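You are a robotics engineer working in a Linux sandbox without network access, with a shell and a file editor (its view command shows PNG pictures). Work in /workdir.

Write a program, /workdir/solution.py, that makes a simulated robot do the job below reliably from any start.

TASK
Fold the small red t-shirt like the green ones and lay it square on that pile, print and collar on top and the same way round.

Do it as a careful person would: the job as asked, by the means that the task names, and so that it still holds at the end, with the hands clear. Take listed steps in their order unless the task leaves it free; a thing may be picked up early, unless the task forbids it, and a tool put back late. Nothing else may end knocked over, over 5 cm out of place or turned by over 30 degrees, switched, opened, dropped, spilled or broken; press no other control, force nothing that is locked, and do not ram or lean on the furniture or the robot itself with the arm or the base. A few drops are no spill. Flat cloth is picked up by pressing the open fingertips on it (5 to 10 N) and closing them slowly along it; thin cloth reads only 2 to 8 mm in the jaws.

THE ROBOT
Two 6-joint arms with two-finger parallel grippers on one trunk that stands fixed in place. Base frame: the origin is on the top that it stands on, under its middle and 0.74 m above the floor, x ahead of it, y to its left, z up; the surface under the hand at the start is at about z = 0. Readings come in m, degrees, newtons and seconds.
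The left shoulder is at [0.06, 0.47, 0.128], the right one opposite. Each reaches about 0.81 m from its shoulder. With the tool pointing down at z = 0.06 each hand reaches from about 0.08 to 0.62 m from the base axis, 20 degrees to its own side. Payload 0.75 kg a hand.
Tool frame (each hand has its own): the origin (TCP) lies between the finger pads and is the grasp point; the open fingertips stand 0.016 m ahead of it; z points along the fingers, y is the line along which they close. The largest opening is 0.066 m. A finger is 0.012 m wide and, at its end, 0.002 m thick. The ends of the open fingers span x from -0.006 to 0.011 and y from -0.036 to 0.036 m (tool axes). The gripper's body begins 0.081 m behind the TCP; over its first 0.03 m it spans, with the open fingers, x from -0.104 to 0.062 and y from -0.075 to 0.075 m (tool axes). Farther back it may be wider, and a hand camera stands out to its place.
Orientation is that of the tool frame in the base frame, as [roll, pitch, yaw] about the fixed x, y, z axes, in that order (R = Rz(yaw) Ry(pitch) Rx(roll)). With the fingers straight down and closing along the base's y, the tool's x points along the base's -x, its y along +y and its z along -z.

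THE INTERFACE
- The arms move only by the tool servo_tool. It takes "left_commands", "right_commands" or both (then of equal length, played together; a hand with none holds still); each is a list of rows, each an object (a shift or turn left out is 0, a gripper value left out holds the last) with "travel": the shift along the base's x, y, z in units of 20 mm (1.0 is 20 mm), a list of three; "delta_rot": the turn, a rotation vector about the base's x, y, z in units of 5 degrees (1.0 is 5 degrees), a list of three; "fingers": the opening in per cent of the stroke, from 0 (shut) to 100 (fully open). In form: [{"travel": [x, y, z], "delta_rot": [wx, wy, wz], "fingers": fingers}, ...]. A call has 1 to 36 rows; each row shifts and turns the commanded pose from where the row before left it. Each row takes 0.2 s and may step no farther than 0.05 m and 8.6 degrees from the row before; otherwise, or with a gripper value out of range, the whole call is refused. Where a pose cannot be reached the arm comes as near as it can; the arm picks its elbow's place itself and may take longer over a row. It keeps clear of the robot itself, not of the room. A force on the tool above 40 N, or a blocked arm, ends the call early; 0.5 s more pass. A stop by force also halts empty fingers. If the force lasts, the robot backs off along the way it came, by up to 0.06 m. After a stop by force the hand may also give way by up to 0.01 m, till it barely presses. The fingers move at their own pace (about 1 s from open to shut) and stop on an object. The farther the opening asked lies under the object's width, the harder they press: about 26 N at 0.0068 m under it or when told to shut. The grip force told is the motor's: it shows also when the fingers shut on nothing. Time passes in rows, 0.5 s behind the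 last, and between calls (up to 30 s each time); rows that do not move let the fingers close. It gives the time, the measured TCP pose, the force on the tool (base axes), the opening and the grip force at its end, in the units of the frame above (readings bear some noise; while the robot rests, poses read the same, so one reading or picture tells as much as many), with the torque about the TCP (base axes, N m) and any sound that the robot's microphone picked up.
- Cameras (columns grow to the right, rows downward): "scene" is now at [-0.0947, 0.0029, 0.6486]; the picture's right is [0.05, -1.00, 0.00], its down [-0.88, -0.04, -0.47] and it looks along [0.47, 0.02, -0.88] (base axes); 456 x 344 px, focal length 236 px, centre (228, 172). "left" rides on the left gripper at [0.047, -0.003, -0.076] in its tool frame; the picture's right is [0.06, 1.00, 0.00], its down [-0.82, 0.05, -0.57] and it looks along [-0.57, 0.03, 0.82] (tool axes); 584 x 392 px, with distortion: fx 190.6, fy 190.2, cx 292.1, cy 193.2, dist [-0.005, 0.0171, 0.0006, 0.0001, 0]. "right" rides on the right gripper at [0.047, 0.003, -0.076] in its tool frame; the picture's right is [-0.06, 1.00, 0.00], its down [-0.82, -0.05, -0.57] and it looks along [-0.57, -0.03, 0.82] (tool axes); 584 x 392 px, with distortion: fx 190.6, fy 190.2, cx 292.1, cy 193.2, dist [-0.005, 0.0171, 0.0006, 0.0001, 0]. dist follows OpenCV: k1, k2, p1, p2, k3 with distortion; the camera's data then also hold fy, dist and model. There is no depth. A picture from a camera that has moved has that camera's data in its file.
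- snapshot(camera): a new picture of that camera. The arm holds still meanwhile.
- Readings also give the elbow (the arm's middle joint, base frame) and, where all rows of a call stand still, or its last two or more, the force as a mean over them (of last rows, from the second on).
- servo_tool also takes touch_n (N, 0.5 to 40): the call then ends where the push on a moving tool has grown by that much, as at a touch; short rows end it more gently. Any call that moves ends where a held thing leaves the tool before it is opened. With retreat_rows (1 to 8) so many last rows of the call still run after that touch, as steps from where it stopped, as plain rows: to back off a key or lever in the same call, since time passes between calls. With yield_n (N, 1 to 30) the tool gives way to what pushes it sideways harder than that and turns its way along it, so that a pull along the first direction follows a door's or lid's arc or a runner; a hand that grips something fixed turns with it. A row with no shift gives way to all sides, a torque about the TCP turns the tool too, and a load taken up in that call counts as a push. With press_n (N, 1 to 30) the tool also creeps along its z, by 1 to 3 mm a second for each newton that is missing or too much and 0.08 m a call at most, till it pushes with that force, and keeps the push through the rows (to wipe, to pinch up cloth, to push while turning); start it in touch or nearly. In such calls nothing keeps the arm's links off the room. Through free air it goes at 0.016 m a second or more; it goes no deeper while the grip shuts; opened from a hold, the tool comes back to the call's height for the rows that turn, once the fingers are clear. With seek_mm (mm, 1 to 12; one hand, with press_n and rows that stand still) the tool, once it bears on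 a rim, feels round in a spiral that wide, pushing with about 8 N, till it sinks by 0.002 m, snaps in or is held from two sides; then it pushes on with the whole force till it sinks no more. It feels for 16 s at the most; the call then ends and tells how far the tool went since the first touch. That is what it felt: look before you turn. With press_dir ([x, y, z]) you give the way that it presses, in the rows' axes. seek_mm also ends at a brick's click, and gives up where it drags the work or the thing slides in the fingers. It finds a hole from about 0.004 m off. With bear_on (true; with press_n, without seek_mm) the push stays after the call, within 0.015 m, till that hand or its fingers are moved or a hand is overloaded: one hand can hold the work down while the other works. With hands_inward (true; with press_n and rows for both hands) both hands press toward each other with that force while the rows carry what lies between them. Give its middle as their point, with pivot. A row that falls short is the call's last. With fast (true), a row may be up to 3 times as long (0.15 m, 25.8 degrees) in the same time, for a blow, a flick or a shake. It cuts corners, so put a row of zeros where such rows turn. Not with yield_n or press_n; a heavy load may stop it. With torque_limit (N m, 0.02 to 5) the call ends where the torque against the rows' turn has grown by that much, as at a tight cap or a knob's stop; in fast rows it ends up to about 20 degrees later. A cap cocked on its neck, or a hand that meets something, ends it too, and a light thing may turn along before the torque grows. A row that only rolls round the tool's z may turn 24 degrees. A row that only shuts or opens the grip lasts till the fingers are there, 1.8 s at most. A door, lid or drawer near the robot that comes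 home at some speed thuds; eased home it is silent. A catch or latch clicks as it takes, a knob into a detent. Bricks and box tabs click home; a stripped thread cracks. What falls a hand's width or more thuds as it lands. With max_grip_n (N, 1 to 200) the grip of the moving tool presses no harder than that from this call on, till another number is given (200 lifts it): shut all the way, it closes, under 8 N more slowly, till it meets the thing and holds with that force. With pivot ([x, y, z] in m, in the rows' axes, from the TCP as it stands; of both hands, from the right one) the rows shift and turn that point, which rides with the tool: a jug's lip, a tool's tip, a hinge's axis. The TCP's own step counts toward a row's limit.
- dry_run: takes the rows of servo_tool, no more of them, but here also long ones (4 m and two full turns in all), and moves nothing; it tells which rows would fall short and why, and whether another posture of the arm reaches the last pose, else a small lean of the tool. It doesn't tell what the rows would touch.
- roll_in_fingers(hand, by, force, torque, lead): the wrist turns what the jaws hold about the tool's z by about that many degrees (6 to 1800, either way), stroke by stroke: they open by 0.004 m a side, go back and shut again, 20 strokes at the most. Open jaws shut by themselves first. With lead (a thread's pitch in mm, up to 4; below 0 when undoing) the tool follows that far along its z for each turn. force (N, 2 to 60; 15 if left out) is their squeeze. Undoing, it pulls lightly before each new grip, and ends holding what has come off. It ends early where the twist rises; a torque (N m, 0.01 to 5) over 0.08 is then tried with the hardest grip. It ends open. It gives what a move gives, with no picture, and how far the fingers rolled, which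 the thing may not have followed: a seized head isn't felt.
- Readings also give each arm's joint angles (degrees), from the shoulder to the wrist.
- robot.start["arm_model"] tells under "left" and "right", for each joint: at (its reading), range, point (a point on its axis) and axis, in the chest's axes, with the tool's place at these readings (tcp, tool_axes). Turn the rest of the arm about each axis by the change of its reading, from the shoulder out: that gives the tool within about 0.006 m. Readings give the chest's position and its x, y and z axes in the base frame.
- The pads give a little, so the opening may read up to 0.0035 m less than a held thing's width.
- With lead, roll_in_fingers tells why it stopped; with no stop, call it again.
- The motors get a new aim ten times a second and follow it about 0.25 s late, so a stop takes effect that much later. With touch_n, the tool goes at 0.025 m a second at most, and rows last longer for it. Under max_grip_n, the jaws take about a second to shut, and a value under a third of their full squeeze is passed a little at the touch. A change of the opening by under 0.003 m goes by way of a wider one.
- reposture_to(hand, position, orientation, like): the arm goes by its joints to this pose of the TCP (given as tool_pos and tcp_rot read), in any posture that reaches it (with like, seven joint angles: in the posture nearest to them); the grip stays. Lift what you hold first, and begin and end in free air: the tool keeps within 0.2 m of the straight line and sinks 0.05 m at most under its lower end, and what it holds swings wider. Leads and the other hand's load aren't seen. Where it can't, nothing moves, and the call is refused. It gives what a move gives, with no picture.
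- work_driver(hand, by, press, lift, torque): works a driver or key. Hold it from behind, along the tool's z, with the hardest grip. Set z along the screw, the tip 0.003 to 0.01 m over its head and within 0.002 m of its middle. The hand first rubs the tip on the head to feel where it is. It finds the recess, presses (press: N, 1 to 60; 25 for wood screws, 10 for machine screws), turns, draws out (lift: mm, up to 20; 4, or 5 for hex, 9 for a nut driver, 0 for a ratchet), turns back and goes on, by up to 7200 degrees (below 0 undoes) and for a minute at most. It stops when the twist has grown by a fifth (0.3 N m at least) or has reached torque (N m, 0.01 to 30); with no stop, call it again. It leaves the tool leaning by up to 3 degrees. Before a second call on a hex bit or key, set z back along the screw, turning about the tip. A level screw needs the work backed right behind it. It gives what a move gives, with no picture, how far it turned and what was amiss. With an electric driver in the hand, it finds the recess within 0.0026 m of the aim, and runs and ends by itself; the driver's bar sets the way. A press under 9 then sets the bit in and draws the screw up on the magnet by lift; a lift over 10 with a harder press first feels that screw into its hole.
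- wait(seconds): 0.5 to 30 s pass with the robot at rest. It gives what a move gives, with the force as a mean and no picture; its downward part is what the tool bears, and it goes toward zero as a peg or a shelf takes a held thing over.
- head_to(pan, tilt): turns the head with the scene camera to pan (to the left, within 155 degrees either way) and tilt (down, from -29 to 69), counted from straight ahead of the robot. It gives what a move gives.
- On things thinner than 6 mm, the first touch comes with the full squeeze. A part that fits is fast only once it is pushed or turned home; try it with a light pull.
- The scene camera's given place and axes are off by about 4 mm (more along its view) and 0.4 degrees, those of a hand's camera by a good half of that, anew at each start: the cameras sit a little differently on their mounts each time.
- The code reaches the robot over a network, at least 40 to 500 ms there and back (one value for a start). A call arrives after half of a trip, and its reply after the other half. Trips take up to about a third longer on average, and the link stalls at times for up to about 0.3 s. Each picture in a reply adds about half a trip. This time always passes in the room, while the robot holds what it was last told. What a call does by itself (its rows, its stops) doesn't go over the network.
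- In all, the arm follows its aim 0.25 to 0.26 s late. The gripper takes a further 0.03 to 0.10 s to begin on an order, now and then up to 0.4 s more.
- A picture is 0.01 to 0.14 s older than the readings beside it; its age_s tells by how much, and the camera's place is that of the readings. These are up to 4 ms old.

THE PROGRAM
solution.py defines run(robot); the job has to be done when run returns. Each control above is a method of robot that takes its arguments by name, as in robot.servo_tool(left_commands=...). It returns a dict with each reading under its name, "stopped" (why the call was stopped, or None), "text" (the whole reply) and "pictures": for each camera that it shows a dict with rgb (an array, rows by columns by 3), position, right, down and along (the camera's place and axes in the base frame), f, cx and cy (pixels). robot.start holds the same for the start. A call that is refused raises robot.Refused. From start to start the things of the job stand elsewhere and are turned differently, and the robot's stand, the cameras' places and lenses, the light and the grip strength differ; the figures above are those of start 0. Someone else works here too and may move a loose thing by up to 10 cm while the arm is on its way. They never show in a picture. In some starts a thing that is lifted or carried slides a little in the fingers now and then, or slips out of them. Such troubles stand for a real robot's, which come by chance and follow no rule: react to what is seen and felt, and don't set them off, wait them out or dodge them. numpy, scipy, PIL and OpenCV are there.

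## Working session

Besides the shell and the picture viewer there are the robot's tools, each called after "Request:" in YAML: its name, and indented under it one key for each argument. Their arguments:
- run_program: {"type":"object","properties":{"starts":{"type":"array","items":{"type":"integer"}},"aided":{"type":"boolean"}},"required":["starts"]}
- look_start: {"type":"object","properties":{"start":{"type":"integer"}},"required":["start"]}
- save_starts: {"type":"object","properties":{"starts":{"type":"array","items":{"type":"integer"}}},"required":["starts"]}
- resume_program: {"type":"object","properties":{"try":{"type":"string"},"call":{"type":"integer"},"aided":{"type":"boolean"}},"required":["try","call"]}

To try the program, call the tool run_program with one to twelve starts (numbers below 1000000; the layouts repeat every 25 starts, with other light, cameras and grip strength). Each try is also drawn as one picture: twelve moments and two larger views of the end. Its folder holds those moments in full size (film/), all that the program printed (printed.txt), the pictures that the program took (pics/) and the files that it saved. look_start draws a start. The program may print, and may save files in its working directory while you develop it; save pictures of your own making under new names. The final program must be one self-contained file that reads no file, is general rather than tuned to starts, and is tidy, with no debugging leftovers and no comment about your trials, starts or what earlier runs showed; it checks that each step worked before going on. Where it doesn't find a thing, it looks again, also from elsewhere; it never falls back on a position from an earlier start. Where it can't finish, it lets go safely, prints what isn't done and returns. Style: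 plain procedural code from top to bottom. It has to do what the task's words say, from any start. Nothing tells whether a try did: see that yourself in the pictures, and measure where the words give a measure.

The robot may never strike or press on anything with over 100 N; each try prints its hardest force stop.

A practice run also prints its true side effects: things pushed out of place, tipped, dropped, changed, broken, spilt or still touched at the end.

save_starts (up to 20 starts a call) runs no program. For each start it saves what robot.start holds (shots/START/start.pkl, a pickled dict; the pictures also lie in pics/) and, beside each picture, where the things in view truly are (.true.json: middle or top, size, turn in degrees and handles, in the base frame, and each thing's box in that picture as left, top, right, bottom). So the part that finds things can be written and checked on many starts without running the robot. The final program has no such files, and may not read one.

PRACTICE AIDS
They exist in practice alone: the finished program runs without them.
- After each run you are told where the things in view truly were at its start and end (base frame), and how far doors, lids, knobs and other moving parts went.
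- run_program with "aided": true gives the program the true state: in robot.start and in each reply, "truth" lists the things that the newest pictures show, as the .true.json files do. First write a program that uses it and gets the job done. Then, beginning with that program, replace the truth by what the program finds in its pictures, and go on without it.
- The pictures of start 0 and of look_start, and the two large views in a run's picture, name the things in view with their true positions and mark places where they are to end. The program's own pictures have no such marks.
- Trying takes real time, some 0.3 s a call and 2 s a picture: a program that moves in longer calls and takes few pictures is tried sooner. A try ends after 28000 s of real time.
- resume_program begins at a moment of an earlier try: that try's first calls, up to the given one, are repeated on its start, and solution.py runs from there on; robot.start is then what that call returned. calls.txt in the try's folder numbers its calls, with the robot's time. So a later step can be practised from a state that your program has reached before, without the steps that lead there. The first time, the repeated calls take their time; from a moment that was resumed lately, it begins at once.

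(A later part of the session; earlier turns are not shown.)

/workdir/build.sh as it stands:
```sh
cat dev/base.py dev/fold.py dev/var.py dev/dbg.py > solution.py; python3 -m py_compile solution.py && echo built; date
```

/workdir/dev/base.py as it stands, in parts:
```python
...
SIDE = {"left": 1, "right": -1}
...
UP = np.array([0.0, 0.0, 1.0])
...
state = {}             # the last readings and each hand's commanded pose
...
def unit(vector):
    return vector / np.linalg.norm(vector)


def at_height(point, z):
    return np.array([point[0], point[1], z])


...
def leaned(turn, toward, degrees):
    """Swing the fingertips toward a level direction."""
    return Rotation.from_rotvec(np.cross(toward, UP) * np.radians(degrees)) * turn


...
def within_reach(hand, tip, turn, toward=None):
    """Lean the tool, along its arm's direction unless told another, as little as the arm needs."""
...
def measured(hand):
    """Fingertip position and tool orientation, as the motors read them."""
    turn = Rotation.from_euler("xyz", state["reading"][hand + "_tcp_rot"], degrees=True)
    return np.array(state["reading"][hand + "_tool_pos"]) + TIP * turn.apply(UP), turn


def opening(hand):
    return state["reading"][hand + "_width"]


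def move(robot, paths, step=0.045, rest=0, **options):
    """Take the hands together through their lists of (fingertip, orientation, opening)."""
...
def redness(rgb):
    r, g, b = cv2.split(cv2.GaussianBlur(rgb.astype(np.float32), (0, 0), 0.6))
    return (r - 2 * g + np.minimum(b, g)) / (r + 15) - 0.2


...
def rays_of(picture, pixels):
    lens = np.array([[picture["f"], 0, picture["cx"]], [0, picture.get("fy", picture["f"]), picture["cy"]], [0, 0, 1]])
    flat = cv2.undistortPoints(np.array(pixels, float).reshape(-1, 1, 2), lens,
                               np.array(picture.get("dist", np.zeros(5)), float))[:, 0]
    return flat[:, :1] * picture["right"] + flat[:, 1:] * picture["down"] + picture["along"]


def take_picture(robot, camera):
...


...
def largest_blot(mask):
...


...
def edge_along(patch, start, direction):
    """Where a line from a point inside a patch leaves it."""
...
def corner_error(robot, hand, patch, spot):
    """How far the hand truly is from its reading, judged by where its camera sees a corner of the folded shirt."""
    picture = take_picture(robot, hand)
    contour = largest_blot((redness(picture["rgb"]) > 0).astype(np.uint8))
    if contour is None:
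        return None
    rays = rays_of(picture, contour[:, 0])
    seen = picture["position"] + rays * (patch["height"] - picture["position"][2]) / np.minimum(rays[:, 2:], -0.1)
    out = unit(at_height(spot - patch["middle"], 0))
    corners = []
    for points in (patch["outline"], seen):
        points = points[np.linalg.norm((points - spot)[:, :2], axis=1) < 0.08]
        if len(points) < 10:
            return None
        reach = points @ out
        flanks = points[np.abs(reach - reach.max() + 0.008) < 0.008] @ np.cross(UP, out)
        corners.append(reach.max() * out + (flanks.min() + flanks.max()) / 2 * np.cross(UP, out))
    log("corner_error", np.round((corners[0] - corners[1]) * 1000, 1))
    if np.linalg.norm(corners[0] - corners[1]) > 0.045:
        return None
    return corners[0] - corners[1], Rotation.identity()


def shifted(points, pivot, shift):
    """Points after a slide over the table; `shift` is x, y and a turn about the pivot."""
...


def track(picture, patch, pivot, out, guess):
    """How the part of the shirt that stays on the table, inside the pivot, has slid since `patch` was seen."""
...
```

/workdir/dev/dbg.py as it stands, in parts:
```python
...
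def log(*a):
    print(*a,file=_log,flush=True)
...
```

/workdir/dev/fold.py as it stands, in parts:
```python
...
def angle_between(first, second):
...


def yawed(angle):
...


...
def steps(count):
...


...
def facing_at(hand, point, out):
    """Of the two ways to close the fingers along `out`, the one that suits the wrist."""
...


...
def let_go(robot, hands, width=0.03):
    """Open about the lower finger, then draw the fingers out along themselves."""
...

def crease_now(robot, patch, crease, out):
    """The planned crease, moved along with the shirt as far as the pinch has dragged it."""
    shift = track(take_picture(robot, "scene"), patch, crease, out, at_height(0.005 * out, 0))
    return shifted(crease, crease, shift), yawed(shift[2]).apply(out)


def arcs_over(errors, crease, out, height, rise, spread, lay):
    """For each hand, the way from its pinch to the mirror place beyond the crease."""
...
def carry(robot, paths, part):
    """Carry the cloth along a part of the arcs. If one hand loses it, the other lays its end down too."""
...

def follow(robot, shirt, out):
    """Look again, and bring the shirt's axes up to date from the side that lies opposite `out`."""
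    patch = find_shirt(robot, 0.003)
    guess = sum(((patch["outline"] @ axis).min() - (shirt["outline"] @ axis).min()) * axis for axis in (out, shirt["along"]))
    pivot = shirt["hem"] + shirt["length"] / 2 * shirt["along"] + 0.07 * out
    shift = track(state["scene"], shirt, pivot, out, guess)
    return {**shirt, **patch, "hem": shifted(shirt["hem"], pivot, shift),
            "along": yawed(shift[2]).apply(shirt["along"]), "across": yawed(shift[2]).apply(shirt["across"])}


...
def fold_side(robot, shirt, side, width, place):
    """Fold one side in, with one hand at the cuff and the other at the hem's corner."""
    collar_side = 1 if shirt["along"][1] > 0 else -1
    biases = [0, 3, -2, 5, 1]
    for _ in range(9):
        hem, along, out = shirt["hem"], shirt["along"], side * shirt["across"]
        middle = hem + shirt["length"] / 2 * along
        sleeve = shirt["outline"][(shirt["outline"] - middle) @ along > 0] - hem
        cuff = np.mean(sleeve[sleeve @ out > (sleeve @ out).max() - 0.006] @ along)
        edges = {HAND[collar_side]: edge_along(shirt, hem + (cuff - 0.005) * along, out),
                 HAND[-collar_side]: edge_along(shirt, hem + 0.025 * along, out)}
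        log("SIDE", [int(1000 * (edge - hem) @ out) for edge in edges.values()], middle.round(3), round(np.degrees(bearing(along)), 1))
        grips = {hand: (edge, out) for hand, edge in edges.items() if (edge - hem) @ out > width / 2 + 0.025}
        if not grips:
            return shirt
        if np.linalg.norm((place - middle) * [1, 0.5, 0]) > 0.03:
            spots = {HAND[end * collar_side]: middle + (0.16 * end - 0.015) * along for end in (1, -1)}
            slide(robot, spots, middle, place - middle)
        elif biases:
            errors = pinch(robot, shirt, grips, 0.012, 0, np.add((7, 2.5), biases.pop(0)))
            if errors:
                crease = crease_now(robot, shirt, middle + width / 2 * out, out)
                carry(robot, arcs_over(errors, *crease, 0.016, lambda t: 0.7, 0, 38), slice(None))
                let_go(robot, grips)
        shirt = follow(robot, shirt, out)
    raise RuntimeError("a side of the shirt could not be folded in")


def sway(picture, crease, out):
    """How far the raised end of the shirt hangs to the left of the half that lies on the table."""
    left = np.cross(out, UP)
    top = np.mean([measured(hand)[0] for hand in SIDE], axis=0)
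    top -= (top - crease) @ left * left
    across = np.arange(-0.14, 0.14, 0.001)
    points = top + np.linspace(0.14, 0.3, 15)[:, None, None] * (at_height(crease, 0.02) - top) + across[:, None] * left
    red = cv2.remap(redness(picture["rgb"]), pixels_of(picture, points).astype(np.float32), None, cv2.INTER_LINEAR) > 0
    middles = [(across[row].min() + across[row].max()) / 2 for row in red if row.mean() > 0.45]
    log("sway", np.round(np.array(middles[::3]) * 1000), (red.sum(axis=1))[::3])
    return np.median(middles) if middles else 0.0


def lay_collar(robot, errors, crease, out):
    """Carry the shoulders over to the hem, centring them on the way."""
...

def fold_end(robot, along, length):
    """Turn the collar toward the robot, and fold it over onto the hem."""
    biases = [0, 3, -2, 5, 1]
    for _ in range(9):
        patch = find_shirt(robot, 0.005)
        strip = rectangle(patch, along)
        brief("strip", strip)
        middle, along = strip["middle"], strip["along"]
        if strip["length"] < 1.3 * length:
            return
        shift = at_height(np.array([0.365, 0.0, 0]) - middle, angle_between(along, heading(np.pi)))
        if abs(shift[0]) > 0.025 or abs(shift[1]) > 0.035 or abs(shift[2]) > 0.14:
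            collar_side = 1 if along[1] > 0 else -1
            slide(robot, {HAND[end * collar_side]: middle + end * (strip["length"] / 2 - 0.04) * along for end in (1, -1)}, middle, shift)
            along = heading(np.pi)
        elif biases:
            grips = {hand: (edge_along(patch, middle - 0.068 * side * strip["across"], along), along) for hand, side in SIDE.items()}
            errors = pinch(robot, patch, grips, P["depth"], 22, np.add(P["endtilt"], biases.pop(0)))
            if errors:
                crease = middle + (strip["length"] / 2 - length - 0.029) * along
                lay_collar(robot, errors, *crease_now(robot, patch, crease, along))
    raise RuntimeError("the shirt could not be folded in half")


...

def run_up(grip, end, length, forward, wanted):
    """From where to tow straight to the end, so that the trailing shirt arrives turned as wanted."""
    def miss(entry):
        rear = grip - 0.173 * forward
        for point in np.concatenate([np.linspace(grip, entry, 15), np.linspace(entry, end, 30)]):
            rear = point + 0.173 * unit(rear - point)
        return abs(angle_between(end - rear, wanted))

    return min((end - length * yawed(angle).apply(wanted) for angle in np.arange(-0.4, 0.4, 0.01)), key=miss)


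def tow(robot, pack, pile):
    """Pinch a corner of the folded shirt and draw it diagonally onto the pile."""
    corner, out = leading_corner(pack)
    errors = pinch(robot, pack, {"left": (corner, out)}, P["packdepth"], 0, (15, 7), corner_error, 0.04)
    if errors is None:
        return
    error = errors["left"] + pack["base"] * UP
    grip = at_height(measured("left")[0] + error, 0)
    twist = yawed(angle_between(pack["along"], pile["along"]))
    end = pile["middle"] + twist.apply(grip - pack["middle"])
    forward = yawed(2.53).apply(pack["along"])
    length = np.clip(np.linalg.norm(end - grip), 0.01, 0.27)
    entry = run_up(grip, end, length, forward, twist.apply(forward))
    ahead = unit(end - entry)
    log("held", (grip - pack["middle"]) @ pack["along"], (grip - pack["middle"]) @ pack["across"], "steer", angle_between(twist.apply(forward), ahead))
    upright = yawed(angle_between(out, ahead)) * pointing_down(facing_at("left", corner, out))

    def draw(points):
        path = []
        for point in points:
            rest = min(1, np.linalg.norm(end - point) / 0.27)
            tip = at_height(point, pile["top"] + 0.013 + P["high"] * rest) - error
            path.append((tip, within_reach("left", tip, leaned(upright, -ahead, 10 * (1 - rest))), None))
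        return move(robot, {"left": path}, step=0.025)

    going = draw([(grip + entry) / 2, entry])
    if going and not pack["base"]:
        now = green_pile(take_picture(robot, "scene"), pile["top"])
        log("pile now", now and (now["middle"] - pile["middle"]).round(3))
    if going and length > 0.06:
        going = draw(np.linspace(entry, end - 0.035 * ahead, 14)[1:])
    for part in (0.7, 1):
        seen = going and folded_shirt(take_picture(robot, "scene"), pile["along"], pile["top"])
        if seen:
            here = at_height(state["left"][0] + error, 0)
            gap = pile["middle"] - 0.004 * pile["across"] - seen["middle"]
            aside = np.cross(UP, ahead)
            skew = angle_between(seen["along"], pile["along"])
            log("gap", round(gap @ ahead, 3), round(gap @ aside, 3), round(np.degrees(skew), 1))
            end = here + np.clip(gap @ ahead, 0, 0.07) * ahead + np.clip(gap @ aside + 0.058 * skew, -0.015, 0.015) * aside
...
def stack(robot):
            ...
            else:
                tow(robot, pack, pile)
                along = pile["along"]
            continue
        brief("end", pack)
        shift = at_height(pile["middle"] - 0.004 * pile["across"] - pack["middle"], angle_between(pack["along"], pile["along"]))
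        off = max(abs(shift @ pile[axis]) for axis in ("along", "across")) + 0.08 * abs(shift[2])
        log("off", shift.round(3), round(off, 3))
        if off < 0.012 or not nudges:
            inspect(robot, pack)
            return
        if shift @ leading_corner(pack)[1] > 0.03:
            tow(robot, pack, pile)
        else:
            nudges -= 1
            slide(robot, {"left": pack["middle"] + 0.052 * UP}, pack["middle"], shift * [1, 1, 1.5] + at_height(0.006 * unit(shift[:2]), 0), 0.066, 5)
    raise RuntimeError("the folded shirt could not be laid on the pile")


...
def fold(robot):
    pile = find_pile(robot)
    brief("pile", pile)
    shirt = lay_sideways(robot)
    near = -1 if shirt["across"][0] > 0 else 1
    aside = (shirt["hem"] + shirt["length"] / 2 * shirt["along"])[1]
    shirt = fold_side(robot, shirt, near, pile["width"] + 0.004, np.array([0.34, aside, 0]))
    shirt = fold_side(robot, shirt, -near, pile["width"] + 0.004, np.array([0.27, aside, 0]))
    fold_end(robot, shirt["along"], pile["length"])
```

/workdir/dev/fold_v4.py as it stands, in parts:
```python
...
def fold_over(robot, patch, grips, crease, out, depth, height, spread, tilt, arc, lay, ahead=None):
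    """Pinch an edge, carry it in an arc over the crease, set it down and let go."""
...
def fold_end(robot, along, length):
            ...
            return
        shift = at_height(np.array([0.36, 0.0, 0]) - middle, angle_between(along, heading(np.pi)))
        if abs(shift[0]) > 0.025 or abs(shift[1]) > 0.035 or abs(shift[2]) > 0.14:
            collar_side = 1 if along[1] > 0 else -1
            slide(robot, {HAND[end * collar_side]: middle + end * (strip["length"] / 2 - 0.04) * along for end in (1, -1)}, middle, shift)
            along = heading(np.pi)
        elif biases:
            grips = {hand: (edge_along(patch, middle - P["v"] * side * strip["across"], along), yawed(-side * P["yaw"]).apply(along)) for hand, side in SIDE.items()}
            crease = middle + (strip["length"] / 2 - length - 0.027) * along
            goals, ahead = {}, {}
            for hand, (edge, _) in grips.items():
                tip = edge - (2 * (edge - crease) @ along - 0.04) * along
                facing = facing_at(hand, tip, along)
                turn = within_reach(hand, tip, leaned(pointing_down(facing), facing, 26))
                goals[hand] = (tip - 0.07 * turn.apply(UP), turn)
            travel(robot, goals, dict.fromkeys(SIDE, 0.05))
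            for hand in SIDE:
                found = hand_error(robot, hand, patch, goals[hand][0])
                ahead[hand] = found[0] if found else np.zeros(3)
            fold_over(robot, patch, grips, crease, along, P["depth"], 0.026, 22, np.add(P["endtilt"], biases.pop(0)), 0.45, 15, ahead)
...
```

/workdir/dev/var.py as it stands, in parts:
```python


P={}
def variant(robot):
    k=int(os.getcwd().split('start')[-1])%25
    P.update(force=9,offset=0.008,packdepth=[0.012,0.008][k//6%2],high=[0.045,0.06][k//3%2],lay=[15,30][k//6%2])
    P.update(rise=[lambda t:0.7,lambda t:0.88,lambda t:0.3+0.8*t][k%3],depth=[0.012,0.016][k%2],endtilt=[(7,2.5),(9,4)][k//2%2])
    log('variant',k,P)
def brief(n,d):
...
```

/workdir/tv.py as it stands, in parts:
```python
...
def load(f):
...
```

View /workdir/pics/m.png

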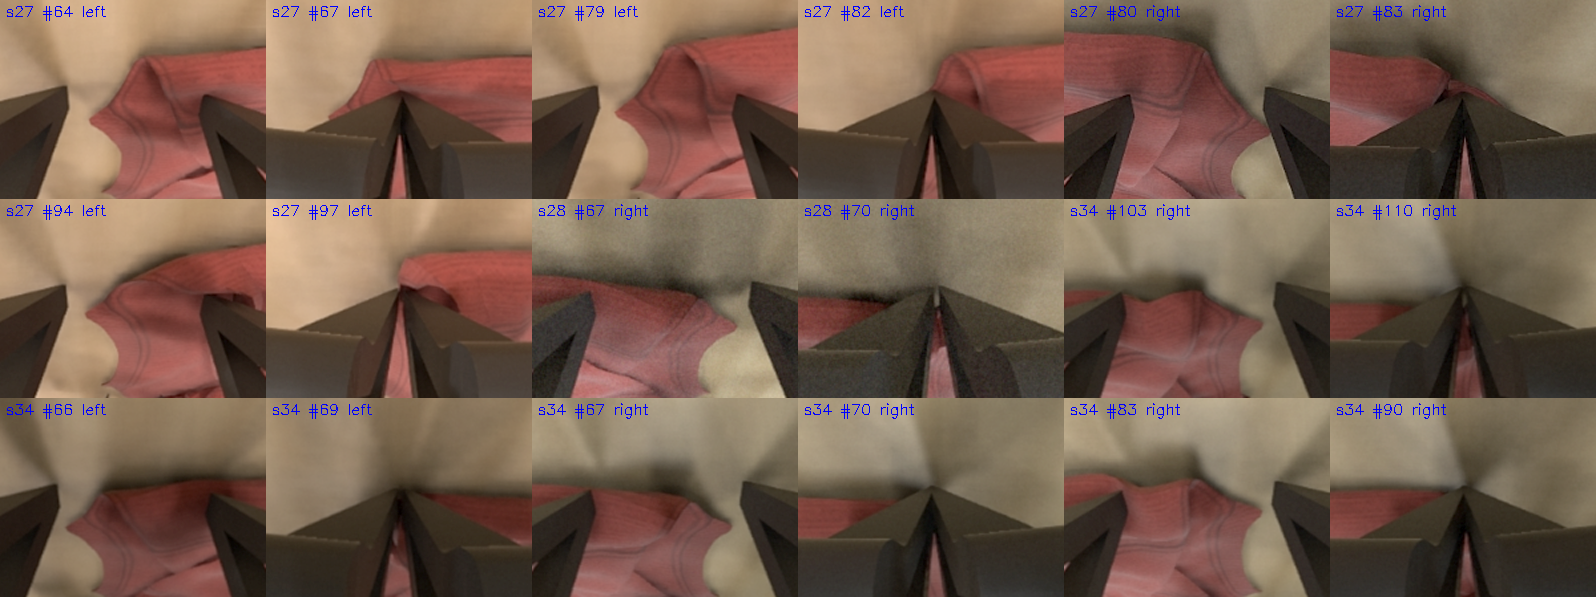

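```bash
cd /workdir && cp dev/fold.py dev/fold_v5.py && python3 - <<'E'
b=open('dev/base.py').read()
b=b.replace('''    contour = largest_blot((redness(picture["rgb"]) > 0).astype(np.uint8))
    if contour is None:
        return None
    rays = rays_of(picture, contour[:, 0])
''','''    red = cv2.morphologyEx((redness(picture["rgb"]) > 0).astype(np.uint8), cv2.MORPH_OPEN, np.ones((5, 5)))
    if not red.any():
        return None
    rays = rays_of(picture, np.argwhere(red)[:, ::-1])
''')
open('dev/base.py','w').write(b)
f=open('dev/fold.py').read()
f=f[:f.index('def sway(')]+f[f.index('def fold_end('):]
f=f[:f.index('def run_up(')]+f[f.index('def tow('):]
a=f.index('def crease_now('); z=f.index('def follow(')
f=f[:a]+'''def fold_over(robot, patch, grips, errors, crease, out, height, rise, spread, lay, drift):
    """Carry the pinched edge in an arc over the crease, set it down and let go."""
    shift = track(take_picture(robot, "scene"), patch, crease, out, at_height(0.005 * out, 0))
    crease, out = shifted(crease, crease, shift), yawed(shift[2]).apply(out)
    paths = {}
    for hand, error in errors.items():
        tip, turn = measured(hand)[0] + error, state[hand][1]
        radius = (tip - crease) @ out
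        log("radius", round(radius, 3))
        foot = at_height(tip - radius * out, 0) - error
        facing = facing_at(hand, tip, out)
        slant = angle_between(grips[hand][1], out)
        excess = np.degrees(np.arcsin((yawed(slant) * turn).apply(UP) @ facing)) - spread - 4
        paths[hand] = []
        for t in steps(14):
            point = foot + radius * np.cos(t * np.pi) * out + min(1, 1.5 * t) * drift.get(hand, 0)
            point[2] += np.hypot(height * min(1, 2 * t), rise * radius * np.sin(t * np.pi))
            pose = leaned(leaned(yawed(t * slant) * turn, facing, -t * excess), out, t * lay)
            paths[hand].append((point, within_reach(hand, point, pose), None))
    held = move(robot, paths)
    log("HELD", held, [round(opening(hand) * 1000, 1) for hand in paths])
    if spread: take_picture(robot, "scene")
    if not held:
        done = min(np.argmin([np.linalg.norm(goal[0] - state[hand][0]) for goal in path]) for hand, path in paths.items())
        move(robot, {hand: path[done:] if done > 8 else path[done::-1] for hand, path in paths.items()})
    let_go(robot, grips)


'''+f[z:]
f=f.replace('''                crease = crease_now(robot, shirt, middle + width / 2 * out, out)
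                carry(robot, arcs_over(errors, *crease, 0.016, lambda t: 0.7, 0, 38), slice(None))
                let_go(robot, grips)
''','''                fold_over(robot, shirt, grips, errors, middle + width / 2 * out, out, 0.016, 0.7, 0, 38, {})
''')
f=f.replace('''            grips = {hand: (edge_along(patch, middle - 0.068 * side * strip["across"], along), along) for hand, side in SIDE.items()}
''','''            left = -strip["across"]
            chest = middle + (strip["length"] / 2 - 0.06) * along
            grips = {hand: (edge_along(patch, edge_along(patch, chest, side * left) - 0.027 * side * left, along),
                            yawed(-side * P["yaw"]).apply(along)) for hand, side in SIDE.items()}
            apart = (grips["left"][0] - grips["right"][0]) @ left - 0.04 * np.sin(P["yaw"])
            spread = np.clip(21 + 220 * (0.134 - apart), 18, 28)
''')
f=f.replace('''P["depth"], 22, np.add''','''P["depth"], spread, np.add''')
f=f.replace('''length - 0.029) * along
                lay_collar(robot, errors, *crease_now(robot, patch, crease, along))
''','''length - 0.027) * along
                drift = {hand: (0.004 * side - 0.007) * left for hand, side in SIDE.items()}
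                fold_over(robot, patch, grips, errors, crease, along, 0.026, P["rise"], spread, P["lay"], drift)
''')
f=f.replace('''    forward = yawed(2.53).apply(pack["along"])
''','''    ahead = yawed(np.radians(143.5)).apply(pile["along"])
''').replace('''    entry = run_up(grip, end, length, forward, twist.apply(forward))
    ahead = unit(end - entry)
''','''    entry = end - length * ahead
''').replace(''', "steer", angle_between(twist.apply(forward), ahead))''',')')
f=f.replace('''P["high"] * rest)''','''P["high"] * min(1, rest / P["hold"]))''')
f=f.replace('''        going = draw(np.linspace(entry, end - 0.035 * ahead, 14)[1:])
''','''        for part in np.array_split(np.linspace(entry, end - 0.035 * ahead, 13)[1:], 4):
            going = going and draw(part)
            take_picture(robot, "scene")
''')
f=f.replace('pile["width"] + 0.004','pile["width"] + 0.009').replace("off < 0.012","off < 0.02").replace("at_height(0.006 * unit(shift[:2]), 0)","at_height(0.012 * unit(shift[:2]), 0)")
open('dev/fold.py','w').write(f)
v=open('dev/var.py').read()
a=v.index("    P.update(force"); z=v.index("    log('variant'")
v=v[:a]+'''    P.update(force=9,packdepth=0.011,lay=20,depth=0.014,endtilt=(8,3.5),yaw=[0,0.35][k%2],rise=[0.48,0.54,0.6][k%3])
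    P.update([dict(high=0.045,hold=0.5),dict(high=0.07,hold=0.6),dict(high=0.10,hold=0.8),dict(high=0.08,hold=1)][k//3%4])
'''+v[z:]
open('dev/var.py','w').write(v)
E
sh build.sh; python3 mock.py; grep -c . /tmp/m_start1/log.txt; python3 -c "
import pickle; print(pickle.load(open('shots/0/start.pkl','rb'))['arm_model']['left']['range'])"
```

```text
built
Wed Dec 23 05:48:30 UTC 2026
[5, 6, 14, 32, 40, 58, 59, 68, 95, 96, 97, 105, 106, 133]
108
[[-175.0, 175.0], [-104.0, 70.0], [0.0, 0.0], [2.0, 178.0], [-175.0, 175.0], [-105.0, 126.0], [-175.0, 175.0]]
```

```bash
cd /workdir && ls && cat dev/base.py
```

```text
__pycache__
build.sh
cal.py
dev
dump.py
ec.py
ef.py
eg.py
eh.py
ei.py
ej.py
ek.py
el.py
em.py
ev.py
gv.py
hm.py
hv.py
mock.py
mont.py
pics
pl.py
rect.py
runs
rv.py
shots
sm.sh
solution.py
start0
sv.py
t1.py
t2.py
t3.py
t4.py
t5.py
t6.py
tv.py
zv.py
"""Fold the red t-shirt like the green ones and lay it on their pile."""
import cv2
import numpy as np
from scipy.ndimage import map_coordinates
from scipy.optimize import least_squares
from scipy.spatial.transform import Rotation

SIDE = {"left": 1, "right": -1}
HAND = {1: "left", -1: "right"}
UP = np.array([0.0, 0.0, 1.0])
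TIP = 0.016            # the fingertips stand this far ahead of the TCP
WRIST = 0.216          # from the fingertips back to the wrist's middle
ARM = 0.606            # from the shoulder to the wrist, stretched out
CELL = 0.002           # cell size of the top view of the table
MAP = np.stack(np.broadcast_arrays(*np.ogrid[0:0.85:CELL, -0.6:0.95:CELL], 0.0), axis=-1)

state = {}             # the last readings and each hand's commanded pose


# ---------------------------------------------------------------- geometry

def unit(vector):
    return vector / np.linalg.norm(vector)


def at_height(point, z):
    return np.array([point[0], point[1], z])


def heading(angle):
    return np.array([np.cos(angle), np.sin(angle), 0.0])


def pointing_down(facing):
    """Fingers down, closing across `facing`, with the hand's camera looking along it."""
    return Rotation.from_matrix(np.column_stack([-facing, np.cross(UP, facing), -UP]))


def leaned(turn, toward, degrees):
    """Swing the fingertips toward a level direction."""
    return Rotation.from_rotvec(np.cross(toward, UP) * np.radians(degrees)) * turn


def shoulder(hand):
    return state["shoulder"][hand]


def reachable(hand, tip, turn):
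    """Whether the arm takes this pose with both its elbow and its wrist well short of straight."""
    fingers = turn.apply(UP)
    arm = tip - WRIST * fingers - shoulder(hand)
    stretch = np.linalg.norm(arm)
    if not 0.17 < stretch < ARM - 0.02:
        return False
    forearm_slope = np.arccos(stretch / ARM) - np.arcsin(arm[2] / stretch)
    return fingers @ (np.sin(forearm_slope) * unit(at_height(arm, 0)) + np.cos(forearm_slope) * UP) < -0.2


def within_reach(hand, tip, turn, toward=None):
    """Lean the tool, along its arm's direction unless told another, as little as the arm needs."""
    if toward is None:
        toward = unit(at_height(tip - shoulder(hand), 0))
    for degrees in sorted(range(-60, 61), key=abs):
        if reachable(hand, tip, leaned(turn, toward, degrees)):
            return leaned(turn, toward, degrees)
    raise RuntimeError("the shirt is out of reach")


# ---------------------------------------------------------------- moving

def measured(hand):
    """Fingertip position and tool orientation, as the motors read them."""
    turn = Rotation.from_euler("xyz", state["reading"][hand + "_tcp_rot"], degrees=True)
    return np.array(state["reading"][hand + "_tool_pos"]) + TIP * turn.apply(UP), turn


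def opening(hand):
    return state["reading"][hand + "_width"]


def move(robot, paths, step=0.045, rest=0, **options):
    """Take the hands together through their lists of (fingertip, orientation, opening)."""
    rows = {hand: [] for hand in paths}
    for goals in zip(*paths.values()):
        shifts, spins = {}, {}
        for hand, (tip, turn, _) in zip(paths, goals):
            last_tip, last_turn = state[hand]
            shifts[hand] = tip - last_tip - TIP * (turn.apply(UP) - last_turn.apply(UP))
            spins[hand] = (turn * last_turn.inv()).as_rotvec(degrees=True)
            state[hand] = (tip, turn)
        count = 1 + int(max(max(np.linalg.norm(shifts[hand]) / step, np.linalg.norm(spins[hand]) / 8.4)
                            for hand in paths))
        for hand, (_, _, width) in zip(paths, goals):
            row = {"travel": (shifts[hand] / count / 0.02).tolist(), "delta_rot": (spins[hand] / count / 5).tolist()}
            if width is not None:
                row["fingers"] = float(np.clip(100 * width / 0.066, 0, 100))
            rows[hand] += [row] * count
    for hand in paths:
        rows[hand] += [{}] * rest
    for first in range(0, max(map(len, rows.values())), 36):
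        reply = robot.servo_tool(**{hand + "_commands": rows[hand][first:first + 36] for hand in paths}, **options)
        state["reading"] = reply
        if reply["stopped"]:
            break
    arrived = not reply["stopped"] and all(np.linalg.norm(measured(hand)[0] - state[hand][0]) < 0.04 for hand in paths)
    if not arrived:
        for hand in paths:
            state[hand] = measured(hand)
    return arrived


def set_fingers(robot, hands, widths, rest=0):
    move(robot, {hand: [(*state[hand], width) for width in widths] for hand in hands}, rest=rest)


def park(robot):
    """Raise the hands and take them to the sides, out of the scene camera's way."""
    paths = {}
    for hand, side in SIDE.items():
        tip, turn = state[hand]
        above = at_height(tip, max(tip[2], 0.13))
        aside = np.array([0.38, side * 0.42, 0.30])
        paths[hand] = [(above, within_reach(hand, above, turn), None)]
        paths[hand] += route(hand, paths[hand][0], (aside, pointing_down(heading(0))), None)
    move(robot, paths)
    for hand in SIDE:
        state[hand] = tip, turn = paths[hand][-1][:2]
        state["reading"] = robot.reposture_to(hand=hand, position=(tip - TIP * turn.apply(UP)).tolist(),
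                                              orientation=turn.as_euler("xyz", degrees=True).tolist(),
                                              like=[10, 0, 0, 80, 0, 105, 10])


def wrist_roll(hand, tip, turn):
    """The tool's turn about the vertical, counted from the arm's own direction, and its lean."""
    lean = Rotation.align_vectors([turn.apply(UP)], [-UP])[0]
    facing = (lean.inv() * turn).apply([-1, 0, 0])
    outward = tip - shoulder(hand)
    return np.arctan2(np.cross(outward, facing)[2], outward @ facing), lean.as_rotvec()


def route(hand, start, goal, width, count=8):
    """Waypoints along a straight line that turn the wrist the way round that it can go."""
    roll_a, lean_a = wrist_roll(hand, *start[:2])
    roll_b, lean_b = wrist_roll(hand, *goal[:2])
    path = []
    for t in np.linspace(0, 1, count + 1)[1:]:
        tip = start[0] + t * (goal[0] - start[0])
        outward = tip - shoulder(hand)
        facing = heading(np.arctan2(outward[1], outward[0]) + roll_a + t * (roll_b - roll_a))
        turn = Rotation.from_rotvec(lean_a + t * (lean_b - lean_a)) * pointing_down(facing)
        path.append((tip, within_reach(hand, tip, turn), width))
    return path


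# ---------------------------------------------------------------- seeing

def redness(rgb):
    r, g, b = cv2.split(cv2.GaussianBlur(rgb.astype(np.float32), (0, 0), 0.6))
    return (r - 2 * g + np.minimum(b, g)) / (r + 15) - 0.2


def greenness(rgb):
    r, g, b = cv2.split(cv2.GaussianBlur(rgb.astype(np.float32), (0, 0), 0.6))
    return (g - np.maximum(r, 1.08 * b)) / (g + 15) - 0.01


def woodiness(rgb):
    r, g, b = cv2.split(cv2.GaussianBlur(rgb.astype(np.float32), (0, 0), 0.8))
    warm = (r > 1.15 * b) & (r > g) & (redness(rgb) < 0)
    warm &= g > 0.5 * np.percentile(np.append(g[warm], 100), 80)
    blueness = b / (r + 1)
    return (warm & (np.abs(blueness / np.median(np.append(blueness[warm], 0.6)) - 1) < 0.27)).astype(np.float32) - 0.5


def pixels_of(picture, points):
    """Where points of the base frame show in a picture of the scene camera."""
    offset = points - picture["position"]
    depth = np.maximum(offset @ picture["along"], 1e-3)
    return np.stack([picture["cx"] + picture["f"] * (offset @ picture["right"]) / depth,
                     picture["cy"] + picture["f"] * (offset @ picture["down"]) / depth], axis=-1)


def rays_of(picture, pixels):
    lens = np.array([[picture["f"], 0, picture["cx"]], [0, picture.get("fy", picture["f"]), picture["cy"]], [0, 0, 1]])
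    flat = cv2.undistortPoints(np.array(pixels, float).reshape(-1, 1, 2), lens,
                               np.array(picture.get("dist", np.zeros(5)), float))[:, 0]
    return flat[:, :1] * picture["right"] + flat[:, 1:] * picture["down"] + picture["along"]


def take_picture(robot, camera):
    return robot.snapshot(camera=camera)["pictures"][camera]


def from_above(picture, score, height):
    """Where a score of the scene picture is positive, drawn on the level plane at that height."""
    pixels = pixels_of(picture, MAP + height * UP).astype(np.float32)
    return (cv2.remap(score, pixels, None, cv2.INTER_LINEAR, borderValue=-1) > 0).astype(np.uint8)


def largest_blot(mask):
    mask = cv2.morphologyEx(mask, cv2.MORPH_OPEN, np.ones((3, 3)))
    return max(cv2.findContours(mask, cv2.RETR_EXTERNAL, cv2.CHAIN_APPROX_NONE)[0], key=cv2.contourArea, default=None)


def patch_of(mask, height):
    """The largest blot of a top view: its cells, its outline and a map of distances to that outline."""
    contour = largest_blot(mask)
    if contour is None or cv2.contourArea(contour) * CELL ** 2 < 0.012:
        return None
    mask = cv2.drawContours(np.zeros_like(mask), [contour], 0, 1, -1)
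    outside = cv2.distanceTransform(1 - mask, cv2.DIST_L2, 5)
    inside = cv2.distanceTransform(mask, cv2.DIST_L2, 5)
    distance = cv2.GaussianBlur(np.where(mask, 0.5 - inside, outside - 0.5) * CELL, (0, 0), 1.2)
    return {"middle": MAP[mask > 0].mean(axis=0), "outline": MAP[contour[:, 0, 1], contour[:, 0, 0]],
            "distance": distance, "height": height}


def red_patch(picture, height):
    return patch_of(from_above(picture, redness(picture["rgb"]), height), height)


def footprint(picture, score, bottom, top):
    """The plan of a thick, convex thing: what its silhouettes at its bottom and at its top have in common."""
    common = np.ones(MAP.shape[:2], np.uint8)
    for height in (bottom, top):
        contour = largest_blot(from_above(picture, score, height))
        if contour is None:
            return None
        common &= cv2.fillConvexPoly(np.zeros_like(common), cv2.convexHull(contour), 1)
    return patch_of(common, (bottom + top) / 2)


def rectangle(patch, roughly):
    """Middle, axes and size of a folded shirt whose collar lies roughly in the given direction."""
    rim = patch["outline"] - patch["middle"]
    angles = np.arctan2(roughly[1], roughly[0]) + np.radians(np.arange(-45, 45))
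    angle = min(angles, key=lambda a: np.ptp(rim @ heading(a)) * np.ptp(rim @ heading(a + np.pi / 2)))
    for _ in range(2):
        u, v = rim @ heading(angle), rim @ heading(angle + np.pi / 2)
        sides = [(np.abs(u) < 0.33 * np.ptp(u)) & (sign * v > 0) for sign in (1, -1)]
        angle += np.mean([np.polyfit(u[side], v[side], 1)[0] for side in sides])
    along, across = heading(angle), heading(angle + np.pi / 2)
    left, right = (np.mean(rim[side] @ across) for side in sides)
    low, high = np.percentile(rim @ along, [4, 99.5])
    return {"middle": patch["middle"] + (low + high) / 2 * along + (left + right) / 2 * across,
            "along": along, "across": across, "length": high - low + CELL, "width": left - right + CELL}


def green_pile(picture, top):
    """The pile's rectangle; its collar is at the end away from the print."""
    score = greenness(picture["rgb"])
    patch = footprint(picture, score, 0.2 * top, 0.85 * top)
    if patch is None:
        return None
    printed = from_above(picture, -score, top) & (patch["distance"] < -0.008)
    if printed.sum() < 50:
        return None
    return dict(patch, **rectangle(patch, patch["middle"] - MAP[printed > 0].mean(axis=0)), top=top)


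def distance_to(patch, points):
    """Distance from a patch's outline: below zero inside it."""
    cells = (points - MAP[0, 0])[:, :2].T / CELL
    return map_coordinates(patch["distance"], cells, order=1, mode="nearest", output=float)


def search(robot, what, finder):
    """Look for a thing with the hands out of the way, turning the head till all of it shows."""
    if any(state[hand][0][2] < 0.27 for hand in SIDE):
        park(robot)
    for pan, tilt in ((12, 55), (-15, 55), (38, 50), (5, 40)):
        if np.abs(np.subtract(state["reading"]["head pan, tilt"], (pan, tilt))).max() > 2:
            state["reading"] = robot.head_to(pan=pan, tilt=tilt)
        state["scene"] = picture = take_picture(robot, "scene")
        found = finder(picture)
        if found is not None:
            pixels = pixels_of(picture, found["outline"] + found["height"] * UP)
            if (pixels > 6).all() and (pixels < np.array(picture["rgb"].shape[1::-1]) - 7).all():
                return found
    raise RuntimeError(what + " is not in view")


def find_shirt(robot, height):
    return search(robot, "the red shirt", lambda picture: red_patch(picture, height))


def spread_shirt(patch):
    """Axes and landmarks of the spread shirt, found from its mirror symmetry."""
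    middle = patch["middle"]
    rim = patch["outline"] - middle

    def asymmetry(angle):
        across = np.cross(UP, heading(angle))
        return np.abs(distance_to(patch, middle + rim - 2 * np.outer(rim @ across, across))).mean()

    angle = min(np.radians(np.arange(-90, 90, 0.5)), key=asymmetry)
    along = heading(angle)
    across = np.cross(UP, along)
    if rim[np.argmax(np.abs(rim @ across))] @ along < 0:
        along, across = -along, -across
    u, v = rim @ along, rim @ across
    hem = np.median(u[(u < 0) & (np.abs(v) < 0.5 * v.max())]) - CELL / 2
    half_width = np.median(np.abs(v[(u > 0.8 * hem) & (u < 0.2 * hem)])) + CELL / 2
    return {**patch, "hem": at_height(middle + hem * along, 0), "along": along, "across": across,
            "length": u.max() - hem, "half_width": half_width, "span": np.ptp(v), "asymmetry": asymmetry(angle)}


def edge_along(patch, start, direction):
    """Where a line from a point inside a patch leaves it."""
    line = start + np.outer(np.arange(0, 0.5, 0.001), direction)
    inside = np.flatnonzero(distance_to(patch, line) < 0)
    if len(inside) == 0:
        raise RuntimeError("the shirt does not lie as expected")
    return at_height(line[inside[-1]], patch["height"])


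def rim_rays(picture):
    """Sight lines to the places where red cloth borders on the bare table."""
    score = redness(picture["rgb"])
    red = cv2.morphologyEx((score > 0).astype(np.uint8), cv2.MORPH_OPEN, np.ones((3, 3)))
    wood = woodiness(picture["rgb"]) > 0
    other = cv2.morphologyEx((~wood & (red == 0)).astype(np.uint8), cv2.MORPH_OPEN, np.ones((2, 2)))
    other[[0, -1]] = other[:, [0, -1]] = 1
    rim = (red > cv2.erode(red, np.ones((3, 3)))) & (cv2.dilate(other, np.ones((7, 7))) == 0)
    slope = np.stack(np.gradient(score), axis=-1)[rim]
    refined = np.argwhere(rim) - np.clip(slope * (score[rim] / ((slope ** 2).sum(axis=1) + 1e-6))[:, None], -1, 1)
    return rays_of(picture, refined[::1 + len(refined) // 400, ::-1]) if len(refined) >= 30 else None


def hand_error(robot, hand, patch, spot):
    """How far the hand truly is from its reading: match the shirt's outline in its camera to the scene's."""
    picture = take_picture(robot, hand)
    rays = rim_rays(picture)
    if rays is None:
        return None
    tip = measured(hand)[0]

    def rim(error):
        spin = Rotation.from_rotvec(error[3:])
        eye = tip + error[:3] + spin.apply(picture["position"] - tip)
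        turned = spin.apply(rays)
        depth = (patch["height"] - eye[2]) / np.minimum(turned[:, 2], -0.1)
        return eye + turned * depth[:, None], 0.002 + 0.05 * depth ** 2

    def misfit(error):
        points, blur = rim(error)
        terms = distance_to(patch, points) / blur
        return np.concatenate([terms / (1 + terms ** 2) ** 0.3, error[:3] / 0.004, error[3:] / 0.02])

    error = least_squares(misfit, np.zeros(6), x_scale=[0.005] * 3 + [0.03] * 3, max_nfev=30).x
    points, blur = rim(error)
    matched = np.mean(np.abs(distance_to(patch, points)) < 2 * blur)
    near = points[(np.linalg.norm(points - spot, axis=1) < 0.05) & (np.abs(distance_to(patch, points)) < 0.015)]
    local = least_squares(lambda shift: np.append(distance_to(patch, near + at_height(shift, 0)), shift), [0.0, 0.0],
                          x_scale=0.005, max_nfev=10).x
    log("hand_error", hand, np.round(error[:3] * 1000, 1), np.round(np.degrees(error[3:]), 1), round(matched, 2), len(near), np.round(local * 1000, 1))
    if matched < 0.55 or np.linalg.norm(error[:3]) > 0.045:
        return None
    return error[:3] + at_height(local, 0), Rotation.from_rotvec(error[3:])


def corner_error(robot, hand, patch, spot):
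    """How far the hand truly is from its reading, judged by where its camera sees a corner of the folded shirt."""
    picture = take_picture(robot, hand)
    red = cv2.morphologyEx((redness(picture["rgb"]) > 0).astype(np.uint8), cv2.MORPH_OPEN, np.ones((5, 5)))
    if not red.any():
        return None
    rays = rays_of(picture, np.argwhere(red)[:, ::-1])
    seen = picture["position"] + rays * (patch["height"] - picture["position"][2]) / np.minimum(rays[:, 2:], -0.1)
    out = unit(at_height(spot - patch["middle"], 0))
    corners = []
    for points in (patch["outline"], seen):
        points = points[np.linalg.norm((points - spot)[:, :2], axis=1) < 0.08]
        if len(points) < 10:
            return None
        reach = points @ out
        flanks = points[np.abs(reach - reach.max() + 0.008) < 0.008] @ np.cross(UP, out)
        corners.append(reach.max() * out + (flanks.min() + flanks.max()) / 2 * np.cross(UP, out))
    log("corner_error", np.round((corners[0] - corners[1]) * 1000, 1))
    if np.linalg.norm(corners[0] - corners[1]) > 0.045:
        return None
    return corners[0] - corners[1], Rotation.identity()


def shifted(points, pivot, shift):
    """Points after a slide over the table; `shift` is x, y and a turn about the pivot."""
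    return pivot + at_height(shift, 0) + Rotation.from_rotvec(shift[2] * UP).apply(points - pivot)


def track(picture, patch, pivot, out, guess):
    """How the part of the shirt that stays on the table, inside the pivot, has slid since `patch` was seen."""
    rays = rim_rays(picture)
    if rays is None:
        return guess
    seen = picture["position"] + rays * ((patch["height"] - picture["position"][2]) / rays[:, 2:])

    def misfit(shift, scale):
        before = pivot + Rotation.from_rotvec(-shift[2] * UP).apply(seen - pivot - at_height(shift, 0))
        terms = distance_to(patch, before) / scale
        return np.concatenate([terms / (1 + terms ** 2) ** 0.4, (shift - guess) / [0.02, 0.02, 0.05]])

    shift = guess
    seen = seen[(seen - shifted(pivot, pivot, guess)) @ Rotation.from_rotvec(guess[2] * UP).apply(out) < -0.02]
    for scale in (0.02, 0.006, 0.002):
        shift = least_squares(misfit, shift, args=(scale,), x_scale=[0.01, 0.01, 0.05], max_nfev=20).x
    log("track", np.round(guess, 3), np.round(shift, 3), len(seen), np.mean(np.abs(misfit(shift, 0.002)) < 1).round(2))
    return shift
```

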